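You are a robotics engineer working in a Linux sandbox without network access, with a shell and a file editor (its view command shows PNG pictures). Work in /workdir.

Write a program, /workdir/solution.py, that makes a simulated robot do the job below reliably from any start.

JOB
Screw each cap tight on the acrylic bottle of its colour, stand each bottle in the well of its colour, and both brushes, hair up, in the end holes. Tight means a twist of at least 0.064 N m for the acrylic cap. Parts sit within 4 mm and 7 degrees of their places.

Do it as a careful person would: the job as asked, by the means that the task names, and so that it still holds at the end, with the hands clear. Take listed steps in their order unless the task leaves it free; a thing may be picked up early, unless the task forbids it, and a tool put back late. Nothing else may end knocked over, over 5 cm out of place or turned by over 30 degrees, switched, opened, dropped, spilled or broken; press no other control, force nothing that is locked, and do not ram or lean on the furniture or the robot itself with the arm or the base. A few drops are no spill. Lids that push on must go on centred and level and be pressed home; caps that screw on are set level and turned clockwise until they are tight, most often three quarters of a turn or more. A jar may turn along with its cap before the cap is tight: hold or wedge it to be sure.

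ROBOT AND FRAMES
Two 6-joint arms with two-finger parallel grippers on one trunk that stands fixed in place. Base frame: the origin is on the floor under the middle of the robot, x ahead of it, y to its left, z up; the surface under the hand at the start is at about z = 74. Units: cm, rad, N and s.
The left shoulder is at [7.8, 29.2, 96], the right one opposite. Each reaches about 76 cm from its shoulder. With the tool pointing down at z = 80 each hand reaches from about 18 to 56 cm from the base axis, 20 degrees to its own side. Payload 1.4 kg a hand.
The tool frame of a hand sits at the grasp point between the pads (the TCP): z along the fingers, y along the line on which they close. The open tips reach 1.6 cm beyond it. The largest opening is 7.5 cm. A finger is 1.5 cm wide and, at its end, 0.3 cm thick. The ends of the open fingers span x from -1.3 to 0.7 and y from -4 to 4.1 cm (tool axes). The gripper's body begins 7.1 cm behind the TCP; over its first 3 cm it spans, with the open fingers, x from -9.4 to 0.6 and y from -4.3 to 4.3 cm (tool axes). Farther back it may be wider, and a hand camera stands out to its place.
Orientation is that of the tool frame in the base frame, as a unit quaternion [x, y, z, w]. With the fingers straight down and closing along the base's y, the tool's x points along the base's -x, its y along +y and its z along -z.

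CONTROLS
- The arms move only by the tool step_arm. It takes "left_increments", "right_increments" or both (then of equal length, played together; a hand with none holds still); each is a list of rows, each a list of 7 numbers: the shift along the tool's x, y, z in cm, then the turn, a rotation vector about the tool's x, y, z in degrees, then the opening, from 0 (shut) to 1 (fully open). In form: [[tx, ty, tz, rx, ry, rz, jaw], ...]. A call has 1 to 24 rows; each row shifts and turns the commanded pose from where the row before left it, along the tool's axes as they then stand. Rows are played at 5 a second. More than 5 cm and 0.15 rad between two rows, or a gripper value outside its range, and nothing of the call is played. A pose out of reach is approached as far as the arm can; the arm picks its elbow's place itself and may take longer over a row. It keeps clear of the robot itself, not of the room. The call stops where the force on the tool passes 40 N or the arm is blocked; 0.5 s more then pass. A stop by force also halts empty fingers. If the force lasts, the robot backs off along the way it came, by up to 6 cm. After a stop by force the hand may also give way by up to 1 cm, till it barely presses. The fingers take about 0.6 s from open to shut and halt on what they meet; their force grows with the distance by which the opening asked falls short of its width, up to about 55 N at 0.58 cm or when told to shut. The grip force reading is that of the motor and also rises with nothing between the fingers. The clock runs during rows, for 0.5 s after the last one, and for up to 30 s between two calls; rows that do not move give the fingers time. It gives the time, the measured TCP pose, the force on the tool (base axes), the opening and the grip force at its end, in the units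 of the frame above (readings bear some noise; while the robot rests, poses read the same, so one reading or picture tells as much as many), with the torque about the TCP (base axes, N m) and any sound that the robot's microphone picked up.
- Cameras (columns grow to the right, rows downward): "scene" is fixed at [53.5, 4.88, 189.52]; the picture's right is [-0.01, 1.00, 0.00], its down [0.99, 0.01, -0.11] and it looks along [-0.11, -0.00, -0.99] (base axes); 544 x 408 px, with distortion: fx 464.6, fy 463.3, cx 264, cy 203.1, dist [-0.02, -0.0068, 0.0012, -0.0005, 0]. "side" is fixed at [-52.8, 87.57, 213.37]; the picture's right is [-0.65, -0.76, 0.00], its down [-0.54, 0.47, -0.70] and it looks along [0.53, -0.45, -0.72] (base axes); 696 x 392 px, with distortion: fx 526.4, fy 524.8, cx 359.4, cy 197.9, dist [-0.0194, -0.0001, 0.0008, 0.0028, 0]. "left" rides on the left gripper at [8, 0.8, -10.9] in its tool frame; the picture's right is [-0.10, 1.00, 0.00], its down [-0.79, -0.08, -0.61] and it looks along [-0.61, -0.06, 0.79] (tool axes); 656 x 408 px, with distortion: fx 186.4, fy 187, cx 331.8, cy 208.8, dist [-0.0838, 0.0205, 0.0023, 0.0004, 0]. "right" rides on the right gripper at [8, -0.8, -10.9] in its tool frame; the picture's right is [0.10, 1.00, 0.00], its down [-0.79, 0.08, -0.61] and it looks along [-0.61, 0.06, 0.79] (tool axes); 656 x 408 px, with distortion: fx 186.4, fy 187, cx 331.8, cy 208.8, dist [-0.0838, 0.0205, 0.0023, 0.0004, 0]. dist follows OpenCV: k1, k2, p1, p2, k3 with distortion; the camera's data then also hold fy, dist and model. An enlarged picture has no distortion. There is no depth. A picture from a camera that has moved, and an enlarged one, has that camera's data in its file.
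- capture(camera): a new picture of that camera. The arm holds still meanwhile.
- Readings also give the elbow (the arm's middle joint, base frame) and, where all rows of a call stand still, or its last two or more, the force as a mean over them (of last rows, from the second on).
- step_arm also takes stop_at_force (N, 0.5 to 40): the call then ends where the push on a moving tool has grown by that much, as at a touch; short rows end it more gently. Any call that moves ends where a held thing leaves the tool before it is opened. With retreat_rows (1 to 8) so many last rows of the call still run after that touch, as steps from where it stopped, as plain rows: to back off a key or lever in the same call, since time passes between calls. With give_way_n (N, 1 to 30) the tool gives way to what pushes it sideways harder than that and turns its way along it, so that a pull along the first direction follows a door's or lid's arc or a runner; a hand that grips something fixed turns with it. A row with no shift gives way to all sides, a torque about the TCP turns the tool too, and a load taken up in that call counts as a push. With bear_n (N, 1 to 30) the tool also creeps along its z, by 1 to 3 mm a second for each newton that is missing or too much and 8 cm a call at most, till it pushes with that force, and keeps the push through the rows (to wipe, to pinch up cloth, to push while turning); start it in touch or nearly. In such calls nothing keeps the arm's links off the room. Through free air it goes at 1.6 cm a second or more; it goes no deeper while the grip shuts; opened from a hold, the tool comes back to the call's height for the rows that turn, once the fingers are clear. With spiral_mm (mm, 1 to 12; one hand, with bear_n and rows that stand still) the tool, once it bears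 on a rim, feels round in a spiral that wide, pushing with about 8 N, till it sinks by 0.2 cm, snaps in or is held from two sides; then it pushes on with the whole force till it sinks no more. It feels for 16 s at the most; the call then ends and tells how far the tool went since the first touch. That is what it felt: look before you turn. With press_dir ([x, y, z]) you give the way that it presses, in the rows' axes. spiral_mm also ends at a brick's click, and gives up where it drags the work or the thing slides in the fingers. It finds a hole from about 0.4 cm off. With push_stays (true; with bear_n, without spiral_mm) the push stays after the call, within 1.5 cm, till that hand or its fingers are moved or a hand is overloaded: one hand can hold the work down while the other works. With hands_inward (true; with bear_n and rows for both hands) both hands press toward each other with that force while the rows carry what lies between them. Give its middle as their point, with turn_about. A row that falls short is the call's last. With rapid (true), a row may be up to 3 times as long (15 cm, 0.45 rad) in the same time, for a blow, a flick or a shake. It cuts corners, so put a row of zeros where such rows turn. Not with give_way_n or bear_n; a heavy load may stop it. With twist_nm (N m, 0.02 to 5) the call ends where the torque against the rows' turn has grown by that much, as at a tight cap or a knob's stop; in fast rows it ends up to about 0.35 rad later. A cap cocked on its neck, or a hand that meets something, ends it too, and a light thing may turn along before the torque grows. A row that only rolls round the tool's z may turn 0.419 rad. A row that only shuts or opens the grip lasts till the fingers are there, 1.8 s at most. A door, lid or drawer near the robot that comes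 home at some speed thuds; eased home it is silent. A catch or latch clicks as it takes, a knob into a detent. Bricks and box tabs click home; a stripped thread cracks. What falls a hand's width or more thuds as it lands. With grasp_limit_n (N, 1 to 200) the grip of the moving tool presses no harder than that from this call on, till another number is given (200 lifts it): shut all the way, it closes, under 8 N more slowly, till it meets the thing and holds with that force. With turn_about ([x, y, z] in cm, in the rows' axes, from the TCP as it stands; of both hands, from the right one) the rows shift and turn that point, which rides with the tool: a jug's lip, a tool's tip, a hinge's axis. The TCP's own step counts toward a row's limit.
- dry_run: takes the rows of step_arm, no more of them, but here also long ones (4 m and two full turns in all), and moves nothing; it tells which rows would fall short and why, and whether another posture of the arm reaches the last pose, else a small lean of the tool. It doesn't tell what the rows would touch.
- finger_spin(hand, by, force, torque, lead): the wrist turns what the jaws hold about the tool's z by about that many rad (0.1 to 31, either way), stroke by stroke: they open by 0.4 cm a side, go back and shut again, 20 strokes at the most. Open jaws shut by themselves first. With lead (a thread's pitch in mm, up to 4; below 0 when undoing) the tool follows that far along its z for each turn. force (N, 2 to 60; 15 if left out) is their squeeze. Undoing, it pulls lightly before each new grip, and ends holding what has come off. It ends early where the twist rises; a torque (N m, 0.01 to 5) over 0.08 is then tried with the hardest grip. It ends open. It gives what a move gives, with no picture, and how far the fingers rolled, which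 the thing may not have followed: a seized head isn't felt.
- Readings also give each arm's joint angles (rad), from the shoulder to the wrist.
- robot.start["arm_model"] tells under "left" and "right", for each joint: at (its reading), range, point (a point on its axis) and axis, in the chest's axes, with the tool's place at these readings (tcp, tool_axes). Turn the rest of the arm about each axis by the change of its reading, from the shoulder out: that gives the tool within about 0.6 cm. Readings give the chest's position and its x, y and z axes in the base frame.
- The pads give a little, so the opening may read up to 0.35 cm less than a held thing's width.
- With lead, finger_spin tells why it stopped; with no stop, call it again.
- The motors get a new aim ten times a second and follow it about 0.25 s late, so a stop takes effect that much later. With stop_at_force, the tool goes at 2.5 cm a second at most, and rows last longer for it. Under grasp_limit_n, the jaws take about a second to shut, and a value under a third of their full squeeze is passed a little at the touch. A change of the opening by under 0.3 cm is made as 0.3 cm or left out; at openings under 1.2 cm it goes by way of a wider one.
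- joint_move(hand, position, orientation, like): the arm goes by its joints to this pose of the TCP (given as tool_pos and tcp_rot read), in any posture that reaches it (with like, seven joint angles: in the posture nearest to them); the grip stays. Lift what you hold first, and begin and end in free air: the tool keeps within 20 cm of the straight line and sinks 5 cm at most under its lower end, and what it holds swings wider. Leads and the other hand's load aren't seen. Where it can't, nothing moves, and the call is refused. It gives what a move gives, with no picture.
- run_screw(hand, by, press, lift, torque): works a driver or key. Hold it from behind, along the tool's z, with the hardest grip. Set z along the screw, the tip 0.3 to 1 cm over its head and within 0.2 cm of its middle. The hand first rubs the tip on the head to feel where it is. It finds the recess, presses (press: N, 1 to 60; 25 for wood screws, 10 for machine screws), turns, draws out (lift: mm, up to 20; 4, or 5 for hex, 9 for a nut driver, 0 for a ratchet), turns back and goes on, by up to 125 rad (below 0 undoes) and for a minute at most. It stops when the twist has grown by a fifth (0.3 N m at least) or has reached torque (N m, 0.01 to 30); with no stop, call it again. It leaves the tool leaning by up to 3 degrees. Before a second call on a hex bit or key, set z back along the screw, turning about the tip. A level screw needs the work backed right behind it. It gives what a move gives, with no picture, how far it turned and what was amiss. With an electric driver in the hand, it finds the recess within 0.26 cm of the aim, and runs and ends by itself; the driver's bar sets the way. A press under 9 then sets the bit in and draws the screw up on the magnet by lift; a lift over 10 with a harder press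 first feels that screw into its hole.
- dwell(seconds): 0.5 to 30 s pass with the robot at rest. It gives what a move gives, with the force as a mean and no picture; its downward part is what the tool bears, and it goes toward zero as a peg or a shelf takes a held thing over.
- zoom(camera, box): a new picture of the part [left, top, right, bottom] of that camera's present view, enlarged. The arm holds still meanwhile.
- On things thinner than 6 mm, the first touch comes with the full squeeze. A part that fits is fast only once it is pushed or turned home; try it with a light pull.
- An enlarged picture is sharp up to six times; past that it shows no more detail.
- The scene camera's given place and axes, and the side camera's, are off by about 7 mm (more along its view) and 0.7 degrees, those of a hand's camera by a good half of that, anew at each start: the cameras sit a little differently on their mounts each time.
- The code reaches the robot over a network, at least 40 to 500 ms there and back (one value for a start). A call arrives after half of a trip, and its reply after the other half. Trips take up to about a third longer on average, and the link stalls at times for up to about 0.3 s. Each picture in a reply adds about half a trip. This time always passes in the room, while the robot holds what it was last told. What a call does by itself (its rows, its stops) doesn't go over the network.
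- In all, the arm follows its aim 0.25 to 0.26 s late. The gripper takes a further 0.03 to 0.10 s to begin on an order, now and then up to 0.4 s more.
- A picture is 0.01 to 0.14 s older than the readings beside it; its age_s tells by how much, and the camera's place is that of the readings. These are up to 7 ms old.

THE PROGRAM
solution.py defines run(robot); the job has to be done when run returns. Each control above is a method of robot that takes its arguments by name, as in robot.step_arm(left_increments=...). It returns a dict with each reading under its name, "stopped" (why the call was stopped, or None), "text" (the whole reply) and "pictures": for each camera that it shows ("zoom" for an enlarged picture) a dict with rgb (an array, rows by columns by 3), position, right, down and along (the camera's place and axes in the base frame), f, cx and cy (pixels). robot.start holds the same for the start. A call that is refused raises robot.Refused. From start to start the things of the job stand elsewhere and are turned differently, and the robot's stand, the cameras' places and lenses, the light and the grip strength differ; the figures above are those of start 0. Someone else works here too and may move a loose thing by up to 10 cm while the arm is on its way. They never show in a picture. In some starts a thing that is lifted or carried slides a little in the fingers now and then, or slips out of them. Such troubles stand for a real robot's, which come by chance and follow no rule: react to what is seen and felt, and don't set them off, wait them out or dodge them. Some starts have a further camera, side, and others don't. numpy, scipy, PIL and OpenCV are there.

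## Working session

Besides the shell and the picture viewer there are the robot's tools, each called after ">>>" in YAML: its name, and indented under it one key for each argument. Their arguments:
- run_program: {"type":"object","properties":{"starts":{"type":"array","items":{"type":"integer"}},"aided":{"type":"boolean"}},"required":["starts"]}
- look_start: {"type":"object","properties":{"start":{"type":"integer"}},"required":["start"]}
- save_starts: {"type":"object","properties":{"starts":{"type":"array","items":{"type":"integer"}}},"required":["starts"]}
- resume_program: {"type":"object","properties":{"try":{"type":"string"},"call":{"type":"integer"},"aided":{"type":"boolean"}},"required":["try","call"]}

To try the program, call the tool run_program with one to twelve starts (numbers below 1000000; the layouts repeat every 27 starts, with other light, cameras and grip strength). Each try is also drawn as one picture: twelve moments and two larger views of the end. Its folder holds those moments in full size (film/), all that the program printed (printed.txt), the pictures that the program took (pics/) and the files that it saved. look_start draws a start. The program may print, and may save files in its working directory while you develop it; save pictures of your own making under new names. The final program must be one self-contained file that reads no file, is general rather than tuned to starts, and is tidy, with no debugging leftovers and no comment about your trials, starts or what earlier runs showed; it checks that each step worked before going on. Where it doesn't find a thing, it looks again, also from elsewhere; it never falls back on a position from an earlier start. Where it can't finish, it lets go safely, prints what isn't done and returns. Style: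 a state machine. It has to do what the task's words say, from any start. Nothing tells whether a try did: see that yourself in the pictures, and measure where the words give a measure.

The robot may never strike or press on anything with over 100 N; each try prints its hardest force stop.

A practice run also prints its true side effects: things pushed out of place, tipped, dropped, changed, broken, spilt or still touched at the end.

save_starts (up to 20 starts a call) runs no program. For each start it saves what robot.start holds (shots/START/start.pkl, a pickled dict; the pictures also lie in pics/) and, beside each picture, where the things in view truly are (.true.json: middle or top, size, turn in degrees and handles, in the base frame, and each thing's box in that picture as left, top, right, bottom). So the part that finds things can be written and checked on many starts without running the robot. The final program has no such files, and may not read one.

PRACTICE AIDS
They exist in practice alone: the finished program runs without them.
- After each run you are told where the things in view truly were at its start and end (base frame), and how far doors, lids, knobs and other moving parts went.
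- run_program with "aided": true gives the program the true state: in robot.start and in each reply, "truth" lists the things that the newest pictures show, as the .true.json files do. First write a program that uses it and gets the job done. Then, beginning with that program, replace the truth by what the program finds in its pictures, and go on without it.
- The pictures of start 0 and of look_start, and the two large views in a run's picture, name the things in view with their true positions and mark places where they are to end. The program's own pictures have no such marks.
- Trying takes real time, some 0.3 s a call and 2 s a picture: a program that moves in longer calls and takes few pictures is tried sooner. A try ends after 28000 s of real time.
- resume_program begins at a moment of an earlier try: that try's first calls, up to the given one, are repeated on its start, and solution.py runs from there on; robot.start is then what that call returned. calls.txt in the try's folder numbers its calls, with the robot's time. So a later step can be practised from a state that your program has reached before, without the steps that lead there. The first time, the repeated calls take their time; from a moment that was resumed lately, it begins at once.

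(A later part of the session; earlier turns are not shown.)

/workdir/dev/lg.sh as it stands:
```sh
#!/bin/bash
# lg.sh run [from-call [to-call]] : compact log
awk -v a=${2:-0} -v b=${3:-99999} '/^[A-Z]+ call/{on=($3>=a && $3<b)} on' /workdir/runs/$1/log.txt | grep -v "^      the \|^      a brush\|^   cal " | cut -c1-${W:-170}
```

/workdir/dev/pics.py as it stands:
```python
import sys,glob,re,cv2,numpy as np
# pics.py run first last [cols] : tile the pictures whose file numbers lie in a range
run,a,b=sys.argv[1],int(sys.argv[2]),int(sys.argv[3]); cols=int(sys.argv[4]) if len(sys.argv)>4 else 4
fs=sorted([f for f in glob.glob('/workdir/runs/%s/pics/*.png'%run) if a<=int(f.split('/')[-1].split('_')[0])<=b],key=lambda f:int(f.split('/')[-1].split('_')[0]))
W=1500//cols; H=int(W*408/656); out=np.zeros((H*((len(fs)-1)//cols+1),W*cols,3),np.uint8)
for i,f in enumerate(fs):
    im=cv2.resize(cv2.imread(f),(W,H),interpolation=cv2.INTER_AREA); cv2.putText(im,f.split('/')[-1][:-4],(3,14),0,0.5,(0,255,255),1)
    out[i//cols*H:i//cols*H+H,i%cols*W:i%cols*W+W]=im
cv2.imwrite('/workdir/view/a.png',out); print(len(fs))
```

```bash
cd /workdir; cat parts/80_finding.py
```

```text
# ----------------------------------------------------------------- finding


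def locate_camera(scene, view, spread, rng):
    """Correct a view's camera pose by the stand and the board; gives the number of edge points that agree."""
    points, tangents = scene.landmarks(view.place)
    near = ((points - view.place) @ view.axes[:, 2] > 3) & np.all(np.abs(view.project(points) / view.size - 0.5) < 0.7, 1)
    points, tangents, spread = points[near], tangents[near], np.repeat(spread, 3)

    def outline(correction, view):
        turn = from_vector(correction[..., :3])
        return (points - view.place - correction[..., None, 3:]) @ turn + view.place, tangents @ turn, near[near]

    if len(points) < 20:
        return 0
    guess = search_outline([view], outline, np.zeros(6), spread, rng, 1500)
    fit = max((fit_outline([view], outline, guess + np.append(np.zeros(3), slip), 1.5 * spread, prior=np.zeros(6))
               for slip in (scene.stand.slips() if spread[3] > 0.6 else np.zeros((1, 3)))), key=Fit.share)
    if fit.share() < 0.78 or fit.count() < 20:
        return 0
    view.axes, view.place = from_vector(fit.values[:3]) @ view.axes, view.place + fit.values[3:]
    view.covariance = fit.covariance
    return fit.count()


def fit_stand(stand, view, solids, spread, rng):
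    """The stand where a view with a known camera shows it, or None."""
    points, tangents = stand.edges(view.place)
    clear = in_sight(points, view.place, solids + stand.solids())

    def outline(pose, _):
        turn = inverse(about(2, pose[..., 3]))
        return (points - stand.origin) @ turn + stand.origin + pose[..., None, :3], tangents @ turn, clear

    spread = np.array([spread, spread, 0.1 if spread < 0.6 else 0.001, 0.05 * spread])
    guess = search_outline([view], outline, np.zeros(4), spread, rng, 1000)
    fit = max((fit_outline([view], outline, guess + np.append(slip, 0), spread)
               for slip in (stand.slips() if spread[0] > 0.6 else np.zeros((1, 3)))), key=Fit.share)
    x, y, z = stand.origin + fit.values[:3]
    return Stand(x, y, stand.yaw + fit.values[3], z) if fit.share() > 0.55 and fit.count() > 24 else None


@dataclass
class Sighting:
    """A thing fitted to pictures."""
    thing: Thing
    fit: Fit
    tint: np.ndarray                    # of its coloured parts
    painted: float                      # the share of these parts that has this tint
    strain: float                       # how far it is from where it was expected, in squared spreads

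    def fits(self):
        return self.fit.share() > 0.66 and self.fit.count() > 20

    def is_sure(self):
        """A cap that doesn't show its coloured top has to fit all the better."""
        share = self.fit.share()
        return self.fits() and (share > 0.8 if self.thing.is_overturned() else self.painted > min(0.7, 1.45 - share))

    def is_proof(self):
        """Whether it is enough to place a thing that was missing."""
        return self.is_sure() and self.fit.share() > 0.7 and self.fit.count() > 60

    def bears_out(self):
        """Whether it agrees with what was expected, if only faintly, as it does in a shadow."""
        return self.fit.share() > 0.55 and self.fit.count() > 20 and self.painted > 0.6 and self.strain < 4

    def is_screened(self):
        """Whether too little of it is in sight to tell anything."""
        return self.fit.shown.sum() < 28

    def is_absent(self):
        return not self.is_screened() and self.fit.share() < 0.5 and self.painted < 0.45

    def merit(self):
        return self.fit.share() + 0.4 * self.painted + 0.03 * np.log(self.fit.count() + 1) - 0.008 * min(self.strain, 20)


def likeness(tints, tint=None):
    """From 0 to 1, how plainly tints show a colour, or the colour of a given tint."""
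    return np.clip((norm(tints) - 0.2) / 0.2, 0, 1) * (tint is None or unit(tints) @ unit(tint) > 0.9)


def label_shifts(thing, view):
    """For a bottle's outline, shifts from its foot to the plainer edge of the label, where that is white."""
    points = thing.shape.outline(thing.middle, thing.axis, view.place)[0]
    height = (points - thing.at(0)) @ thing.axis
    out, (low, high) = unit(points - thing.at(height)), LABEL_HEIGHTS
    pixels = view.project(thing.at([[high - 0.4], [high + 0.4]]) + thing.shape.radius * out)
    (label, shoulder), (bright, dark) = sample(view.tint, pixels), sample(view.softened, pixels)
    white = (norm(label - WHITE) < 0.22) & (norm(label - shoulder) > 0.15) & ((bright - dark).max(1) > 1.0)
    chosen = white & view.shows(pixels[0]) & (height < 0.35) & (dot(out, unit(view.place - points)) > 0.15)
    return (thing.at(low) + thing.shape.radius * out - points) * chosen[:, None] * (thing.shape.name == "bottle")


def fit_thing(thing, views, solids, spread, rng=None, side=None, slack=0.001):
    """Fit a thing to views. The spread is that of its shift to one side, to the other and along it, and of its tilts."""
    side = across(thing.axis)[0] if side is None else side
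    frame, spread = np.array([side, np.cross(thing.axis, side), thing.axis]), np.array(spread)

    def pose(values):
        return thing.middle + values[..., :3] @ frame, unit(thing.axis + values[..., 3:] @ frame[:2])

    def outline(values, view):
        points, tangents, usable = thing.shape.outline(*pose(values), view.place)
        return points + shifts[view], tangents, usable & clear[view]

    shifts = {view: label_shifts(thing, view) for view in views}
    clear = {view: in_sight(thing.shape.outline(thing.middle, thing.axis, view.place)[0], view.place, solids + [thing])
             for view in views}
    guess = np.zeros(5) if rng is None else search_outline(views, outline, np.zeros(5), spread, rng, 750)
    fit = fit_outline(views, outline, guess, spread, (6, 4, 3, 2.5), np.zeros(5),
                      np.multiply(slack, [view.scale_at(thing.middle) for view in views]))
    middle, axis = pose(fit.values)
    tints = [np.zeros((1, 2))]
    for view in views:
        points, facing = thing.shape.paint_points(middle, axis, view.place)
        pixels = view.project(points)
        tints.append(sample(view.tint, pixels)[facing & view.shows(pixels) & in_sight(points, view.place, solids)])
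    tints = np.vstack(tints)
    tint = np.median(tints, axis=0)
    return Sighting(replace(thing, middle=middle, axis=axis), fit, tint, likeness(tints, tint).mean(),
                    np.sum((fit.values / spread) ** 2))


def resting_spread(thing, shift):
    """The spread for fitting a thing that rests on something and may be off by about a shift."""
    may_lean = thing.shape is CAP and shift > 0.5
    if abs(thing.axis[2]) > 0.995 and not may_lean:
        return shift, shift, 0.08, 0.008, 0.008
    if abs(thing.axis[2]) < 0.1:
        return shift, 0.15, shift, 0.03 + 1.5 * shift / thing.shape.length, 0.03
    return shift, shift, 0.25, 0.15, 0.15


def showing(views, point, most=7):
    """The views that show a point largest."""
    views = [view for view in views if view.shows(view.project(point), 6) and (point - view.place) @ view.axes[:, 2] > 3]
    views = sorted(views, key=lambda view: -view.scale_at(point))[:most]
    return [view for view in views if view.scale_at(point) > 0.45 * views[0].scale_at(point)]


def fit_resting(thing, views, solids, shift, rng):
    """Fit a thing that rests on something, leaving out the worst views where several others agree."""
    first = fit_thing(thing, views, solids, resting_spread(thing, shift), rng, slack=0.15)
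    good = [view for view, shown, matched in zip(views, first.fit.shown, first.fit.matched) if matched > 0.6 * shown + 4]
    if max(2, 0.4 * len(views)) <= len(good) < len(views):
        return fit_thing(first.thing, good, solids, resting_spread(thing, 0.2), slack=0.15)
    return first


def raised(scene, spots, height):
    return spots * [1, 1, 0] + np.outer(scene.support(spots) + height, UP)


def cap_poses(scene, point, dropped):
    """Sets of middles and axes for a cap near a point: upright, askew on the board's rim, and as a fall leaves it."""
    spots = point + np.stack(grid(*[np.arange(-3, 4) * 0.4] * 2, 0), 1)
    outward = unit([-scene.inside_board(point + step) for step in np.eye(3)] + scene.inside_board(point))
    yield [(middle, UP) for middle in raised(scene, spots, CAP.length / 2)]
    for slope in (0.25, 0.45):
        yield [(spot * [1, 1, 0] + (BOARD_Z + 0.95) * UP, unit(UP + slope * outward))
               for spot in spots[np.abs(scene.inside_board(spots)) < 1.6]]
    if dropped:
        yield [(middle, -UP) for middle in raised(scene, spots, CAP.length / 2)]
        for azimuths in np.array_split(about(2, AZIMUTHS)[..., 0], 2):
            yield [(middle, axis) for middle in raised(scene, spots, CAP.radius) for axis in azimuths]


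def long_poses(scene, shape, point, dropped):
    """The same for a bottle or a brush with a part near a point: upright, lying, and with one end on something."""
    if point[2] > BOARD_Z + 4:
        for spots in np.array_split(point + np.stack(grid(*[np.arange(-3, 4) * 0.25] * 2, 0), 1), 3):
            yield [(middle, UP) for middle in raised(scene, spots, shape.length / 2)]
        return
    azimuths = about(2, degrees(0, 358, 2 if shape is BRUSH else 10))[..., 0]
    flat = [(0, 0), (REST_HEIGHT, 0)] if shape is BRUSH else [(0, 0)]
    sloping = [(abs(rise) / 2, rise / shape.length) for rise in (-5.5, -4, -2.3, 2.3, 4, 5.5) if dropped]
    for ways in (flat, sloping):
        for heights in np.array_split([1, 3, 5, 7, 9, 11, 13, 18.6] if shape is BRUSH else [0.4, 1, 3.5, 6.5, 7.2, 8], 3):
            yield [pose for lift, slope in ways for axes in [np.sqrt(1 - slope ** 2) * azimuths + slope * UP]
                   for height in heights
                   for pose in zip(raised(scene, point + (shape.length / 2 - height) * axes, shape.radius + lift), axes)]


def likeliest(shape, poses, views, tint):
    """The one of some poses that suits the edges and a tint in the views best: its merit, and the thing."""
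    merits = outline_merit(views, lambda trials, view: shape.outline(trials[:, 0], trials[:, 1], view.place), poses)
    for view in views:
        points, facing = shape.paint_points(poses[:, 0], poses[:, 1], view.place)
        pixels = view.project(points)
        shown = facing & view.shows(pixels)
        painted = (dot(shown, likeness(sample(view.tint, pixels), tint)) + 0.4) / (shown.sum(1) + 1)
        merits += 0.4 / len(views) * painted
    return merits.max(), Thing(shape, None, *poses[merits.argmax()])


def best_sighting(scene, shapes, point, views, rng, dropped):
    """The thing that explains best what the views show at a point, or None."""
    views = showing(views, point)
    guesses = [likeliest(shape, np.array(poses), views, None) for shape in shapes if views
               for poses in (cap_poses(scene, point, dropped) if shape is CAP else long_poses(scene, shape, point, dropped))
               if poses]
    guesses.sort(key=lambda guess: -guess[0])
    count, margin = (6, 0.25) if dropped else (4, 0.12)
    sightings = [fit_resting(thing, views, scene.solids(), 0.35, rng)
                 for merit, thing in guesses[:count] if merit > max(0.28, guesses[0][0] - margin)]
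    best = max(sightings, key=Sighting.merit, default=None)
    if best and best.thing.shape is not CAP and best.thing.tilt() > 1:
        line, reach = best.thing, best.thing.shape.length
        for way in (1, -1):
            poses = np.array([(middle, way * line.axis) for middle in line.at(np.arange(0, reach, 0.2))])
            slid = likeliest(line.shape, poses, views, best.tint)[1]
            sightings.append(fit_resting(slid, showing(views, slid.middle) or views, scene.solids(), 0.15, None))
    return max(filter(Sighting.is_proof, sightings), key=Sighting.merit, default=None)


def vivid_spots(scene, views, height):
    """Points at a height above the board where the views agree on a colour that nothing known explains."""
    xs, ys = np.arange(-22, 27.1, 0.3), np.arange(-58, 58.1, 0.3)
    points = scene.on_board(xs, ys, BOARD_Z + height)
    votes, count = np.zeros(len(points)), 0.6
    known = [solid.centre + cube(0, 1) * (solid.half + 0.2) @ solid.axes.T
             for solid in scene.solids() if solid.half.max() < 30 and solid not in scene.rests]
    for view in views:
        mask = np.zeros(view.rgb.shape[:2], np.float32)
        for corners in known:
            if ((corners - view.place) @ view.axes[:, 2]).min() > 1:
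                cv2.fillConvexPoly(mask, cv2.convexHull(view.project(corners).astype(np.int32)), 1)
        pixels = view.project(points)
        shown = view.shows(pixels) & (sample(mask, pixels) < 0.5)
        votes, count = votes + shown * likeness(sample(view.tint, pixels)), count + shown
    chart = cv2.GaussianBlur((votes / count).reshape(len(xs), len(ys)), (0, 0), 1.5 if height < 4 else 3.0)
    peaks = np.flatnonzero((chart == cv2.dilate(chart, np.ones((11, 11)))) & (chart > 0.36))
    spots, merits = points[peaks], chart.ravel()[peaks]
    return spots[np.argsort(-merits - (scene.inside_board(spots) > -2))][:40]


def paint_of(scene, tint):
    """The well whose mark has a tint, or None."""
    cosines = scene.hues @ unit(tint)
    return int(cosines.argmax()) if cosines.max() > 0.85 and norm(tint) > 0.25 else None


def identify(scene, sighting):
    """The missing thing that a sighting shows, or None."""
    seen, paint = sighting.thing, paint_of(scene, sighting.tint)
    kind = {BRUSH: scene.brushes, CAP: scene.caps}.get(seen.shape, scene.bottles)
    missing = [thing for thing in scene.missing() if thing in kind]
    if seen.shape is BRUSH:
        return missing[0] if missing and norm(sighting.tint) > 0.3 else None
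    if seen.is_overturned() and len(missing) == 1:
        return missing[0]
    return next((thing for thing in missing if thing.paint == paint), None)


def refit(scene, thing, views, rng=None, screens=()):
    """The best sighting of a known thing at its place, in any shape that it may have; None if no view shows it."""
    views = showing(views, thing.middle)
    return max((fit_resting(scene.settled(thing).shaped(shape), views, scene.solids([thing]) + list(screens), 0.25, rng)
                for shape in thing.looks() if views), key=Sighting.merit, default=None)


def review(scene, views, rng):
    """Check the known things against the views; those that are gone become missing."""
    for thing in scene.things():
        sighting = thing.middle is not None and refit(scene, thing, views, rng)
        if sighting and sighting.is_sure():
            thing.update(sighting.thing)
        elif sighting and sighting.is_absent():
            thing.middle = None


def search(scene, views, rng, dropped):
    """Look for the missing things, maybe also as a fall leaves them; gives the vivid spots that stay unexplained."""
    for thing in scene.missing():
        for foot in scene.homes(thing):
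            if scene.room_at(foot + 7.5 * UP) > 0:
                sighting = refit(scene, thing.put(foot), views, rng)
                if thing.middle is None and sighting and sighting.is_proof() and identify(scene, sighting) is thing:
                    thing.update(sighting.thing)
    spots = []
    for height, kinds in ((7.2, BOTTLES), (1.8, BOTTLES + [CAP, BRUSH])):
        for point in vivid_spots(scene, views, height):
            shapes = [shape for shape in kinds if any(shape in thing.looks() for thing in scene.missing())]
            if scene.room_at(point) > 0.5:
                sighting = best_sighting(scene, shapes, point, views, rng, dropped)
                thing = sighting and scene.room_at(sighting.thing.middle) > 0.3 and identify(scene, sighting)
                if thing:
                    thing.update(sighting.thing)
                spots.append(point)
    return [point for point in spots if scene.room_at(point) > 1.5]
```

```bash
cd /workdir; cat parts/00_head.py parts/10_geometry.py parts/20_pictures.py parts/30_stand.py; cat dev/trace.py
```

```text
"""Paint stand job."""
from contextlib import contextmanager, suppress
from dataclasses import dataclass, replace
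from enum import Enum
from functools import cached_property
from itertools import chain

import cv2
import numpy as np
from scipy.optimize import least_squares
from scipy.spatial.transform import Rotation

TABLE_Z, BOARD_Z = 74.0, 74.6


class Trouble(Exception):
    """A step did not go as planned."""

# ---------------------------------------------------------------- geometry

UP = np.array([0.0, 0.0, 1.0])
TOOL_DOWN = np.diag([-1.0, 1.0, -1.0])


def unit(v):
    v = np.asarray(v, float)
    return v / np.maximum(np.linalg.norm(v, axis=-1, keepdims=True), 1e-9)


def dot(a, b):
    return (a * b).sum(-1)


def norm(v):
    return np.linalg.norm(v, axis=-1)


def apply(rotation, v):
    return (rotation @ np.asarray(v, float)[..., None])[..., 0]


def inverse(rotation):
    return np.swapaxes(rotation, -1, -2)


def about(axis, angle):
    """Rotations by the given angles about axis 0, 1 or 2."""
    c, s = np.cos(angle), np.sin(angle)
    i, j = (axis + 1) % 3, (axis + 2) % 3
    out = np.zeros(np.shape(angle) + (3, 3))
    out[..., axis, axis] = 1
    out[..., i, i] = out[..., j, j] = c
    out[..., i, j], out[..., j, i] = -s, s
    return out


def from_vector(v):
    return Rotation.from_rotvec(v).as_matrix()


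def to_vector(rotation):
    return Rotation.from_matrix(rotation).as_rotvec()


def angle_between(a, b):
    return np.arctan2(norm(np.cross(a, b)), dot(a, b))


def turn_onto(a, b):
    """The shortest rotation that takes direction a to direction b."""
    return from_vector(unit(np.cross(a, b)) * angle_between(a, b)[..., None])


def across(axis):
    """Two unit vectors at right angles to an axis and to each other."""
    first = unit(np.cross(axis, np.where(np.abs(axis[..., 2:]) > 0.9, [1.0, 0, 0], UP)))
    return first, np.cross(axis, first)


def tool_axes(heading, lean):
    """Tool axes with level jaws, leaning from straight down toward a heading."""
    return about(2, heading) @ about(1, -np.asarray(lean, float)) @ TOOL_DOWN


def grid(*ranges):
    """All combinations of the given values, one array for each range."""
    return [a.ravel() for a in np.meshgrid(*ranges, indexing="ij")]


def cube(centre, half):
    return centre + np.stack(grid(*[[-half, half]] * 3), 1)


def degrees(first, last, step):
    return np.radians(np.arange(first, last + step / 2, step))


@dataclass(eq=False)
class Solid:
    """A box, or a cylinder about its third axis, with half its sizes."""
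    centre: np.ndarray
    axes: np.ndarray
    half: np.ndarray
    round: bool = False

    def distance(self, points):
        """No more than the distance of the points from the solid; negative inside it."""
        x, y, z = np.moveaxis(np.abs((points - self.centre) @ self.axes), -1, 0)
        if self.round:
            return np.maximum(np.sqrt(x * x + y * y) - self.half[0], z - self.half[2])
        return np.maximum(np.maximum(x - self.half[0], y - self.half[1]), z - self.half[2])


# -------------------------------------------------------------- kinematics

JOINT_LOW = np.array([-2.583, -1.536, 0.60, -1.536, 0.25, -2.059])
JOINT_HIGH = np.array([3.019, 2.059, 3.054, 1.536, 2.89, 2.059])
SHOULDER_OUT, UPPER_ARM, WRIST_LINK = 2.0, 26.4, 7.4
FOREARM = np.array([24.5, 0.0, 6.0])
ELBOW_STRAIGHT = np.arctan2(FOREARM[2], FOREARM[0])
WRIST_TO_TCP = np.array([4.4, 0.0, 16.63])


def arm_root(side):
    return np.array([6.0, 30.0 * side, 96.0])


def forward(side, q):
    """The ideal arm: TCP, tool axes, and the places of shoulder, elbow and both wrist joints."""
    q = np.moveaxis(np.asarray(q, float), -1, 0)
    plane = about(2, -side * q[0])
    shoulder = arm_root(side) + apply(plane, [SHOULDER_OUT, 0, 0])
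    elbow = shoulder + apply(plane @ about(1, q[1]), [0, 0, UPPER_ARM])
    pitch = elbow + apply(plane @ about(1, q[1] + q[2] - np.pi / 2), FOREARM)
    link = plane @ about(1, q[1] + q[2] + q[3] - np.pi)
    wrist = pitch + apply(link, [0, 0, -WRIST_LINK])
    axes = link @ about(0, side * (q[4] - np.pi / 2)) @ about(2, side * q[5]) @ TOOL_DOWN
    return wrist + apply(axes, WRIST_TO_TCP), axes, (shoulder, elbow, pitch, wrist)


def backward(side, tcp, axes):
    """Joint angles of the ideal arm for a tool pose; NaN where it is too far away."""
    wrist = tcp - apply(axes, WRIST_TO_TCP) - arm_root(side)
    heading = np.arctan2(wrist[..., 1], wrist[..., 0])
    m = about(2, -heading) @ axes @ TOOL_DOWN
    swing = np.arcsin(np.clip(-m[..., 1, 2], -1, 1))
    pitch = np.arctan2(m[..., 0, 2], m[..., 2, 2])
    roll = np.arctan2(m[..., 1, 0], m[..., 1, 1])
    out = np.hypot(wrist[..., 0], wrist[..., 1]) - SHOULDER_OUT + WRIST_LINK * np.sin(pitch)
    high = wrist[..., 2] + WRIST_LINK * np.cos(pitch)
    forearm = norm(FOREARM)
    cosine = (out ** 2 + high ** 2 - UPPER_ARM ** 2 - forearm ** 2) / (2 * UPPER_ARM * forearm)
    bend = np.arccos(np.where(np.abs(cosine) <= 1, cosine, np.nan))
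    shoulder = np.arctan2(out, high) - np.arctan2(forearm * np.sin(bend), UPPER_ARM + forearm * cosine)
    elbow = bend + ELBOW_STRAIGHT
    return np.stack([-side * heading, shoulder, elbow, pitch + np.pi - shoulder - elbow,
                     side * swing + np.pi / 2, side * roll], -1)


def joint_room(q):
    """How far the nearest joint is from its end; negative where a pose can't be reached."""
    return np.nan_to_num(np.minimum(q - JOINT_LOW, JOINT_HIGH - q).min(-1), nan=-1.0)

# ---------------------------------------------------------------- pictures

BROWN = np.array([0.2, -0.3])           # the chroma of the board
WHITE = np.array([-0.1, 0.2])           # the tint of white paper on it


class View:
    """A picture together with the best known pose of its camera."""

    def __init__(self, picture, place=None, axes=None):
        self.rgb = picture["rgb"]
        self.size = np.array(self.rgb.shape[1::-1])
        self.focal = np.array([picture["f"], picture.get("fy", picture["f"])])
        self.centre = np.array([picture["cx"], picture["cy"]])
        self.dist = picture.get("dist")
        self.stated_place = np.array(picture["position"], float)
        self.stated_axes = Rotation.from_matrix(
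            np.stack([picture["right"], picture["down"], picture["along"]], 1)).as_matrix()
        self.place = self.stated_place if place is None else place
        self.axes = self.stated_axes if axes is None else axes
        self.hidden = None              # a mask of what the robot covers
        self.covariance = None          # of the camera's turn and shift, once landmarks have fixed them

    def project(self, points):
        local = (points - self.place) @ self.axes
        xy = local[..., :2] / np.maximum(local[..., 2:], 0.1)
        if self.dist is not None:
            k1, k2, p1, p2 = self.dist[:4]
            x, y = xy[..., 0], xy[..., 1]
            rr = np.minimum(x * x + y * y, 9.0)
            radial = 1 + k1 * rr + k2 * rr * rr
            xy = np.stack([x * radial + 2 * p1 * x * y + p2 * (rr + 2 * x * x),
                           y * radial + 2 * p2 * x * y + p1 * (rr + 2 * y * y)], -1)
        return self.centre + self.focal * xy

    def on_level(self, pixels, z):
        """Where the rays through pixels of an undistorted picture meet the level z."""
        xy = (np.asarray(pixels, float) - self.centre) / self.focal
        rays = np.concatenate([xy, np.ones_like(xy[..., :1])], -1) @ self.axes.T
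        return self.place + rays * (z - self.place[2]) / np.minimum(rays[..., 2:], -1e-3)

    def shows(self, pixels, border=2):
        inside = np.all((pixels >= border) & (pixels <= self.size - 1 - border), -1)
        return inside if self.hidden is None else inside & (sample(self.hidden, pixels) < 0.5)

    def hide(self, centres, radii):
        """Mask what some balls cover."""
        if self.hidden is None:
            self.hidden = np.zeros(self.rgb.shape[:2], np.uint8)
        depths = (centres - self.place) @ self.axes[:, 2]
        for centre, radius, depth in zip(centres, np.broadcast_to(radii, len(centres)), depths):
            if depth > 2 * radius:
                size = radius * self.scale_at(centre) * norm(centre - self.place) / depth
                cv2.circle(self.hidden, self.project(centre).astype(int).tolist(), int(size) + 1, 1, -1)

    def scale_at(self, point):
        """Pixels to the centimetre at a point."""
        return self.focal[0] / max((point - self.place) @ self.axes[:, 2], 1.0)

    def smooth(self, blur):
        return cv2.GaussianBlur(np.sqrt(self.rgb.astype(np.float32) + 4), (0, 0), blur)

    @cached_property
    def softened(self):
        return packed(self.smooth(1.1))

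    @cached_property
    def edge_field(self):
        """The doubled angle of the edges' normals, as vectors that are short where there is no edge."""
        image = self.smooth(2.0)
        gx, gy = cv2.Sobel(image, -1, 1, 0) / 8, cv2.Sobel(image, -1, 0, 1) / 8
        xx, xy, yy = dot(gx, gx), dot(gx, gy), dot(gy, gy)
        return packed(cv2.GaussianBlur(np.stack([xx - yy, 2 * xy], 2) / (xx + yy + 0.004)[..., None], (0, 0), 1.5))

    @cached_property
    def tint(self):
        """Colour, regardless of brightness, as a vector from the brown of board and table."""
        red, green, blue = np.moveaxis(np.log(cv2.GaussianBlur(self.rgb.astype(np.float32), (0, 0), 1) + 8), 2, 0)
        chroma = np.stack([red - green, blue - (red + green) / 2], 2)
        brown = np.vstack([BROWN, chroma[norm(chroma - BROWN) < 0.3]])
        return packed(chroma - np.median(brown, axis=0))


def packed(image):
    """An image in thousandths, which halves its size."""
    return np.round(1000 * image).astype(np.int16)


def sample(image, pixels):
    """Interpolated values of an image at an array of pixel positions."""
    flat = np.clip(np.asarray(pixels, np.float32).reshape(-1, 2), -1e4, 1e4)
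    padded = np.concatenate([flat, np.zeros((-len(flat) % 256, 2), np.float32)]).reshape(-1, 256, 2)
    values = cv2.remap(image, padded, None, cv2.INTER_LINEAR, borderMode=cv2.BORDER_REPLICATE)
    values = values * np.float32(0.001 if image.dtype == np.int16 else 1)
    return values.reshape((-1,) + image.shape[2:])[:len(flat)].reshape(np.shape(pixels)[:-1] + image.shape[2:])


def project_edges(view, points, tangents):
    """Pixels of edge points and the normals of the edges there."""
    pixels = view.project(points)
    along = unit(view.project(points + 0.01 * tangents) - pixels)
    return pixels, np.stack([-along[..., 1], along[..., 0]], -1)


def nearest_edges(image, pixels, normals, reach):
    """For each pixel, the offset along its normal to a clear nearby edge, and whether there is one."""
    steps = np.arange(-reach - 1.5, reach + 1.51, 0.5)
    profile = sample(image, pixels[:, None] + steps[:, None] * normals[:, None])
    slope = norm(profile[:, 2:] - profile[:, :-2])
    before, middle, after, steps = slope[:, :-2], slope[:, 1:-1], slope[:, 2:], steps[2:-2]
    peaks = (middle >= before) & (middle >= after)
    merit = np.minimum(middle, 0.6) * peaks * np.exp(-0.5 * (steps / (0.6 * reach)) ** 2)
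    best = np.arange(len(pixels)), merit.argmax(1)
    curve = np.minimum(before[best] - 2 * middle[best] + after[best], -1e-6)
    return steps[best[1]] + 0.25 * (before[best] - after[best]) / curve, merit[best] > 0.07


def outline_merit(views, outline, trials):
    """For each set of parameters, how well an outline runs along the edges in the views, from -1 to 1."""
    total, count = 0, 10
    for view in views:
        points, tangents, usable = outline(trials, view)
        pixels, n = project_edges(view, points, tangents)
        f, usable = sample(view.edge_field, pixels), usable & view.shows(pixels)
        agreement = f[..., 0] * (n[..., 0] ** 2 - n[..., 1] ** 2) + 2 * f[..., 1] * n[..., 0] * n[..., 1]
        total, count = total + (agreement * usable).sum(-1), count + usable.sum(-1)
    return total / np.maximum(count, 0.8 * np.median(count))


def search_outline(views, outline, guess, spread, rng, count=3000):
    """Coarse random search for the parameters at which an outline lies along edges in the views."""
    trials = guess + spread * rng.normal(size=(count, len(guess)))
    trials[0], keep = guess, max(count // 250, 4)
    for shrink in (0.25, 0.16, 0.1, 0.07, 0.045, 0.0):
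        merits = np.concatenate([outline_merit(views, outline, part)
                                 for part in np.array_split(trials, len(trials) // 400 + 1)])
        best = trials[np.argsort(-merits)[:keep]]
        trials = np.vstack([best, np.repeat(best, 30, 0) + shrink * spread * rng.normal(size=(30 * keep, len(guess)))])
    return best[0]


@dataclass
class Fit:
    values: np.ndarray
    covariance: np.ndarray
    shown: np.ndarray       # for each view, how many points of the outline it shows
    matched: np.ndarray     # and how many of them lie on edges

    def count(self):
        return self.matched.sum()

    def share(self):
        return self.matched.sum() / max(self.shown.sum(), 1)


def fit_outline(views, outline, guess, spread, reaches=(8, 5, 3, 3), prior=None, slack=None):
    """Refine the parameters of an outline on the edges in views, each of which may be off by a slack in pixels."""
    size, shifts = len(guess), np.zeros(2 * len(views))
    values, prior = np.append(guess, shifts), np.append(guess if prior is None else prior, shifts)
    spread = np.append(spread, shifts + 1e-3 if slack is None else np.repeat(slack, 2))
    nudges = np.vstack([np.zeros(len(values)), 1e-3 * np.eye(len(values))])

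    def drawn(values, number):
        pixels = views[number].project(outline(values[:size] + nudges[:size + 1, :size], views[number])[0])
        moved = (values + nudges)[:, None, size + 2 * number:size + 2 * number + 2]
        return np.concatenate([pixels, np.repeat(pixels[:1], len(shifts), 0)]) + moved

    for reach in reaches:
        targets, shown = [], []
        for number, view in enumerate(views):
            points, tangents, usable = outline(values[:size], view)
            pixels, normals = drawn(values, number)[0], project_edges(view, points, tangents)[1]
            usable = usable & view.shows(pixels, 4)
            offsets, found = nearest_edges(view.softened, pixels, normals, reach)
            targets.append((pixels + offsets[:, None] * normals, normals, usable & found))
            shown.append(usable.sum())
        for _ in range(4):
            misses = [dot(drawn(values, number) - edges, normals)[:, used]
                      for number, (edges, normals, used) in enumerate(targets)]
            errors, *nudged = np.concatenate(misses, 1)
            slopes = (nudged - errors).T / 1e-3
            weighted = slopes / (1 + (errors / (0.25 * reach)) ** 2)[:, None]
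            information = weighted.T @ slopes + np.diag(1 / spread ** 2)
            values = values - np.linalg.solve(information, weighted.T @ errors + (values - prior) / spread ** 2)
    return Fit(values[:size], np.linalg.inv(information)[:size, :size], np.array(shown),
               np.array([(np.abs(miss[0]) < 1.3).sum() for miss in misses]))


def straight_edge(start, end, count):
    start, end = np.array(start, float), np.array(end, float)
    parts = 0.07 + 0.86 * (np.arange(count)[:, None] + 0.5) / count
    return start + parts * (end - start), np.tile(unit(end - start), (count, 1))


def level_circle(centre, radius, count):
    a = np.arange(count) * 2 * np.pi / count
    out = np.stack([np.cos(a), np.sin(a), 0 * a], 1)
    return np.array(centre) + radius * out, np.cross(UP, out)

# ------------------------------------------------------------------- stand

# The stand's own frame: x across it and away from the colour marks, y along it, z up from its foot.
STAND_HALF = np.array([3.2, 16.8])
DECK_HEIGHT, POST_HEIGHT, POST_INSIDE = 3.2, 6.6, 13.8
WELL_RADIUS, HOLE_RADIUS, ROW_X, HOLE_Y = 1.8, 0.54, 0.4, 15.3
WELL_FLOOR, HOLE_FLOOR = 0.6, 0.6
WELL_YS = 5.4 * np.arange(-2, 3)
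MARK_XS, MARK_ZS, MARK_HALF = (-2.86, -1.78), (1.32, 2.72), 1.495


def stand_edges():
    """Points on the stand's edges, with their tangents and the normals of their faces."""
    edges = []

    def frame(corners, counts, normal):
        for i in range(4):
            edges.append(straight_edge(corners[i], corners[(i + 1) % 4], counts[i % 2]) + (normal,))

    side, end = STAND_HALF
    for y in WELL_YS:
        low, high = y - MARK_HALF, y + MARK_HALF
        edges.append(level_circle([ROW_X, y, DECK_HEIGHT], WELL_RADIUS, 24) + (UP,))
        frame([[x, b, DECK_HEIGHT] for x, b in zip(np.repeat(MARK_XS, 2), (low, high, high, low))], (4, 3), UP)
        frame([[-side, b, z] for z, b in zip(np.repeat(MARK_ZS, 2), (low, high, high, low))], (4, 3), [-1, 0, 0])
    for s in (-1, 1):
        edges.append(level_circle([ROW_X, s * HOLE_Y, POST_HEIGHT], HOLE_RADIUS, 16) + (UP,))
        frame([[x, s * y, POST_HEIGHT] for x, y in ((-side, POST_INSIDE), (side, POST_INSIDE), (side, end),
                                                    (-side, end))], (10, 6), UP)
        edges.append(straight_edge([s * side, -13, DECK_HEIGHT], [s * side, 13, DECK_HEIGHT], 24) + (UP,))
    return (np.vstack([e[0] for e in edges]), np.vstack([e[1] for e in edges]),
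            np.vstack([np.tile(e[2], (len(e[0]), 1)) for e in edges]))


class Stand:
    POINTS, TANGENTS, NORMALS = stand_edges()

    def __init__(self, x, y, yaw, z=BOARD_Z):
        self.origin, self.yaw, self.axes = np.array([x, y, z]), yaw, about(2, yaw)

    def at(self, local):
        return self.origin + np.asarray(local, float) @ self.axes.T

    def local(self, points):
        return (points - self.origin) @ self.axes

    def corners(self, margin):
        x, y = STAND_HALF + margin
        return self.at(np.stack(grid([-x, x], [-y, y], [0, POST_HEIGHT]), 1))

    def solids(self):
        side, end = STAND_HALF
        posts = [([0, way * (POST_INSIDE + end) / 2, POST_HEIGHT / 2], [side, (end - POST_INSIDE) / 2, POST_HEIGHT / 2])
                 for way in (-1, 1)]
        return [Solid(self.at(centre), self.axes, np.array(half))
                for centre, half in posts + [([0, 0, DECK_HEIGHT / 2], [side, end, DECK_HEIGHT / 2])]]

    def edges(self, eye):
        """Points on the edges that face an eye, and their tangents."""
        facing = dot(unit(self.local(eye) - self.POINTS), self.NORMALS) > 0.2
        return self.at(self.POINTS[facing]), self.TANGENTS[facing] @ self.axes.T

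    def wells(self):
        return self.at(np.stack(grid(ROW_X, WELL_YS, WELL_FLOOR), 1))

    def holes(self):
        return self.at(np.stack(grid(ROW_X, [-HOLE_Y, HOLE_Y], HOLE_FLOOR), 1))

    def hues(self, views):
        """The colours of the marks at the wells, as directions of tint."""
        marks = self.at(np.stack(grid(np.mean(MARK_XS), WELL_YS, DECK_HEIGHT), 1))
        tints = [np.where(view.shows(view.project(marks))[:, None], sample(view.tint, view.project(marks)), np.nan)
                 for view in views]
        return unit(np.nanmedian(tints, axis=0))

    def slips(self):
        """Shifts by one well, which leave the stand looking much the same."""
        return WELL_YS[1:4, None] * self.axes[:, 1]


def stand_candidates(view):
    """Likely poses of the stand, from a map of the view at the height of its deck."""
    cell = 0.4
    xs, ys = np.arange(0, 100, cell), np.arange(-75, 75, cell)
    ground = np.stack(np.meshgrid(xs, ys, [BOARD_Z + DECK_HEIGHT], indexing="ij"), -1)[:, :, 0]
    chart = sample(view.smooth(max(0.3, 0.35 * cell * view.scale_at(ground[125, 187]))), view.project(ground))
    chart = np.log(chart[..., 0])
    span = np.arange(-50, 51) * cell
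    u, v = np.meshgrid(span, span, indexing="ij")
    found = []
    for yaw in degrees(-88, 90, 2):
        x, y = u * np.cos(yaw) + v * np.sin(yaw), v * np.cos(yaw) - u * np.sin(yaw)
        wood = (np.abs(x) < STAND_HALF[0]) & (np.abs(y) < STAND_HALF[1])
        wells = np.hypot(x[..., None], y[..., None] - WELL_YS).min(-1) < WELL_RADIUS
        around = (np.abs(x) < STAND_HALF[0] + 2) & (np.abs(y) < STAND_HALF[1] + 2) & ~wood
        web = wood & ~wells & (np.abs(x) < 1.5)
        responses = [cv2.filter2D(chart, -1, (bright / bright.sum() - dark / dark.sum()).astype(np.float32))
                     for bright, dark in ((wood & ~wells, around & (x > 0)), (wood & ~wells, around & (x < 0)),
                                          (2 * web, wells))]
        merit = np.minimum(np.minimum(*responses[:2]), 2 * responses[2]) + responses[2]
        i, j = np.unravel_index(merit.argmax(), merit.shape)
        found.append((merit[i, j], xs[i], ys[j], yaw))
    chosen = []
    for _, x, y, yaw in sorted(found, reverse=True):
        if all(np.hypot(x - a, y - b) > 2.5 or abs(yaw - c) > 0.15 for a, b, c in chosen):
            chosen.append((x, y, yaw))
    return [Stand(*pose) for pose in chosen[:4]]

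RESUME=None
MODES={}
#CONFIG
_T0=time.process_time(); REC=[]
def _truth_of(thing,scene):
    """nearest true thing of that kind, in my frame"""
    R=_R[0]; st=[t for t in R.truth if t['name']=='paint stand']
    if st: _R[1]=Stand(*st[0]['centre'][:2],np.radians(st[0]['yaw']+90))
    if _R[1] is None or scene.stand is None: return None
    name={'cap':'acrylic cap','bottle':'acrylic bottle','brush':'shader brush'}[thing.shape.name]
    ref=thing.at(4.4) if name=='acrylic bottle' else thing.middle
    C=[(scene.stand.at(_R[1].local(np.array(t['centre']))),t) for t in R.truth if t['name']==name]
    if not C: return None
    c,t=min(C,key=lambda x:norm(x[0]-ref)); return ref-c,t
def _err(thing,scene):
    x=_truth_of(thing,scene)
    return '' if x is None else 'err %s tilt %.1f/%s'%(x[0],np.degrees(thing.tilt()),x[1]['tilt'])
def _near(name,p):
    C=[t for t in _R[0].truth if t['name']==name]
    if not C or _R[1] is None: return None
    p=_R[1].at(_J[0].scene.stand.local(p)); t=min(C,key=lambda t:norm(t['centre']-p)); return t['centre'],t['yaw'],t['tilt']
_R=[None,None]; _J=[None]
def wrap(cls,name,before=None,after=None):
    f=getattr(cls,name) if isinstance(cls,type) else globals()[name]
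    def g(*a,**k):
        if before: before(*a,**k)
        r=f(*a,**k)
        if after: after(r,*a,**k)
        return r
    if isinstance(cls,type): setattr(cls,name,g)
    else: globals()[name]=g
def slim(v):
    w=object.__new__(View); w.__dict__.update({k:x for k,x in v.__dict__.items() if k not in('rgb','hidden','edge_field','tint','softened')}); return w
def _look(view,cam,points):
    view.call=_R[0].n
    if isinstance(cam,HandCamera): view.hand=(cam.arm.pose(),cam.arm.gap)
wrap(Camera,'look',after=_look)
_deep=[0]
def _fit(r,thing,views,solids,spread,rng=None,side=None,slack=0.001):
    if _J[0].state.name not in('SURVEY','VERIFY'):
        REC.append(dict(thing=replace(thing),views=[slim(v) for v in views],solids=solids,spread=spread,side=side,slack=slack,out=r.thing,share=r.fit.share(),truth=_truth_of(r.thing,_J[0].scene)))
        if np.min(slack)<.01: P('      fit #%d %s L%.2f sp %.2f share %.2f n %s paint %.2f d %s %s'%(views[0].call,thing.shape.name,thing.shape.length,spread[1],r.fit.share(),'+'.join('%d/%d'%x for x in zip(r.fit.matched,r.fit.shown)),r.painted,r.thing.middle-thing.middle,_err(r.thing,_J[0].scene)))
        elif r.is_absent(): P('      ABSENT #%d %s share %.2f n %d paint %.2f'%(views[0].call,thing,r.fit.share(),r.fit.count(),r.painted))
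wrap(None,'fit_thing',after=_fit)
wrap(None,'fit_stand',after=lambda r,stand,view,*a: P('      stand #%d'%view.call,r and (r.origin-stand.origin,round(np.degrees(r.yaw-stand.yaw),2))))
wrap(Arm,'settle',after=lambda r,a,q,tol,pt: P('      settle %.2f/%.2f n%d'%(a.miss(q,pt),tol,_R[0].n)))
wrap(Arm,'calibrate',after=lambda r,a: len(a.stations)>=8 and P('   cal',a.name,len(a.stations),'%.2f'%r,np.degrees(a.errors[:6]),a.errors[6:9],np.degrees(a.errors[9:14]),a.errors[14:17]))
SENDS=[]
def _send(r,a,aims,**o):
    import sys
    names=[]; f=sys._getframe()
    while f:
        if f.f_code.co_name not in('g','_send','run','<module>','_run_code'): names.append(f.f_code.co_name)
        f=f.f_back
    SENDS.append(dict(n=_R[0].n,t=_R[0].t,side=a.side,aims=np.array(aims),q=a.q,force=a.force,moment=_R[0].last[a.name+'_moment'],gap=a.gap,where=names[:5],stopped=r,errors=a.errors))
wrap(Arm,'send',after=_send)
def _glide(r,a,tcp,axes,stride=1.0,push=0.0):
    if stride==0.4: P('      down push %d: off %s F %s'%(push,a.pose()[0]-tcp,a.force))
wrap(Arm,'glide',after=_glide)
wrap(Worker,'close_on',after=lambda r,w,a,tcp,axes,th,width: P('      closed gap %.2f off %s'%(a.gap,a.pose()[0]-tcp)))
wrap(Worker,'inspect_load',after=lambda r,w,a,v: P('    load',a.load.middle,a.load.axis,'slid',r and round(r,2)))
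wrap(Worker,'stroke',after=lambda r,w,a,tcp,arc,push: P('    stroke %.0f of %d stopped %s'%(np.degrees(r[0]),10*len(arc)-10,r[1]),_near('acrylic cap',tcp),_near('acrylic bottle',tcp)))
wrap(Worker,'hanging',after=lambda r,w,a,b: P('    hangs',bool(r),r and (r.middle,r.axis),_near('acrylic bottle',b.middle)))
def _placed(r,w,arm,thing,goals,onto=None):
    t=onto or thing
    P('    placed',t,t.at(0),'home' if w.scene.is_home(t) else '',_near({'cap':'acrylic cap','bottle':'acrylic bottle','brush':'shader brush'}[thing.shape.name],t.middle),onto and _near('acrylic bottle',t.middle))
wrap(Worker,'place',after=_placed)
def _survey(r,job):
    for t in job.scene.things(): P('     ',t,t.shape.length,'MISSING' if t.middle is None else (t.middle,_err(t,job.scene)))
wrap(Job,'survey',after=_survey)
def _desc(t):
    tcp,ax=t.arm.pose(t.pick)
    return '%s %s cost %.2f lean %.0f held %.0f from %s -> %s %s%s'%(t.thing,t.arm.name,t.cost,np.degrees(np.arccos(-ax[2,2])),np.degrees(np.arctan2(t.held.axis[0],-t.held.axis[2])),t.thing.middle,t.goal.at(0),'LYING' if t.goal.tilt()>1 else '','ONTO' if t.onto else '')
def _state(name):
    f=getattr(Job,name)
    def g(job):
        R=_R[0]
        if name in('choose','survey') and job.scene.hues is not None: dump('ck_%d.pkl'%R.n,R,job)
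        P('%s call %d t %.0f cpu %.0f'%(name.upper(),R.n,R.t,time.process_time()-_T0),_desc(job.transfer) if name=='pick' else job.subject if name=='tighten' else '')
        try: return f(job)
        except Exception as e:
            P('  !!! %r'%e, '' if isinstance(e,Trouble) else traceback.format_exc()); raise
    setattr(Job,name,g)
for _n in 'start survey choose pick place tighten recover verify finish'.split(): _state(_n)
import os
START=int(os.getcwd().split('start')[-1].split('_')[0])
def _limit(job):
    m=MODES.get(START,MODES.get(None))
    if m is None or job.scene.hues is None: return
    sc=job.scene
    for t in sc.bottles+sc.caps+sc.brushes:
        want=('b' in m) if t.shape is BRUSH else str(t.paint) in m
        if not want: t.failures=99
    if all(sc.is_home(t) or t.failures>=MOST_FAILURES for t in sc.bottles+sc.brushes):
        if '+' in m:
            MODES[START]=None
            for t in sc.bottles+sc.caps+sc.brushes: t.failures%=99
        else: job.searches=9
wrap(Job,'choose',before=_limit)
def run(robot):
    R=_R[0]=Counting(robot,RESUME[1] if RESUME else 0)
    _J[0]=load_state('/workdir/runs/%s/ck_%d.pkl'%RESUME,R) if RESUME else Job(R)
    if RESUME:
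        _J[0].early_views=[]
        for a,vs in getattr(_J[0].worker,'located',{}).items():
            a.stations=[]
            for v in vs: a.note(v)
    try: _J[0].run()
    finally:
        dump('rec.pkl',R,REC); dump('sends.pkl',R,SENDS); print('calls',R.n,'t',R.t,'cpu %.0f'%(time.process_time()-_T0),'MB',__import__('resource').getrusage(0).ru_maxrss//1024)
```

```bash
cd /workdir; python3 dev/pics.py 030_start60 1 62 5; W=200 dev/lg.sh 030_start60 0 100 | head -5; grep -n "cal " runs/030_start60/log.txt | head -5
```

```text
18
START call 0 t 0 cpu 0 
      stand #6 (array([-0.26, -0.08,  0.  ]), np.float64(0.04))
  !!! Trouble("the right hand's camera doesn't make out the stand") 
RECOVER call 43 t 95 cpu 5 
START call 44 t 96 cpu 5 
3:   cal right 8 2.98 [-1.03  0.77 -0.6  -0.57 -1.7  -1.15] [-0.78  0.37  0.23] [-0.74 -0.78  0.16  0.26 -0.04] [0.39 0.26 0.19]
4:   cal right 9 2.88 [-0.96  0.67 -0.37 -0.72 -1.72 -1.08] [-0.7   0.35  0.29] [-0.77 -0.74  0.2   0.29 -0.03] [0.37 0.25 0.18]
5:   cal right 10 2.80 [-1.    0.56 -0.08 -0.91 -1.7  -1.1 ] [-0.67  0.42  0.33] [-0.76 -0.72  0.21  0.3  -0.03] [0.36 0.25 0.14]
6:   cal right 11 2.88 [-0.91  0.55  0.09 -0.89 -1.76 -0.97] [-0.52  0.43  0.23] [-0.72 -0.83  0.22  0.3  -0.03] [0.32 0.25 0.03]
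7:   cal right 12 2.82 [-0.92  0.58  0.19 -1.02 -1.76 -0.96] [-0.5   0.44  0.29] [-0.72 -0.8   0.22  0.29 -0.04] [0.33 0.27 0.01]
```

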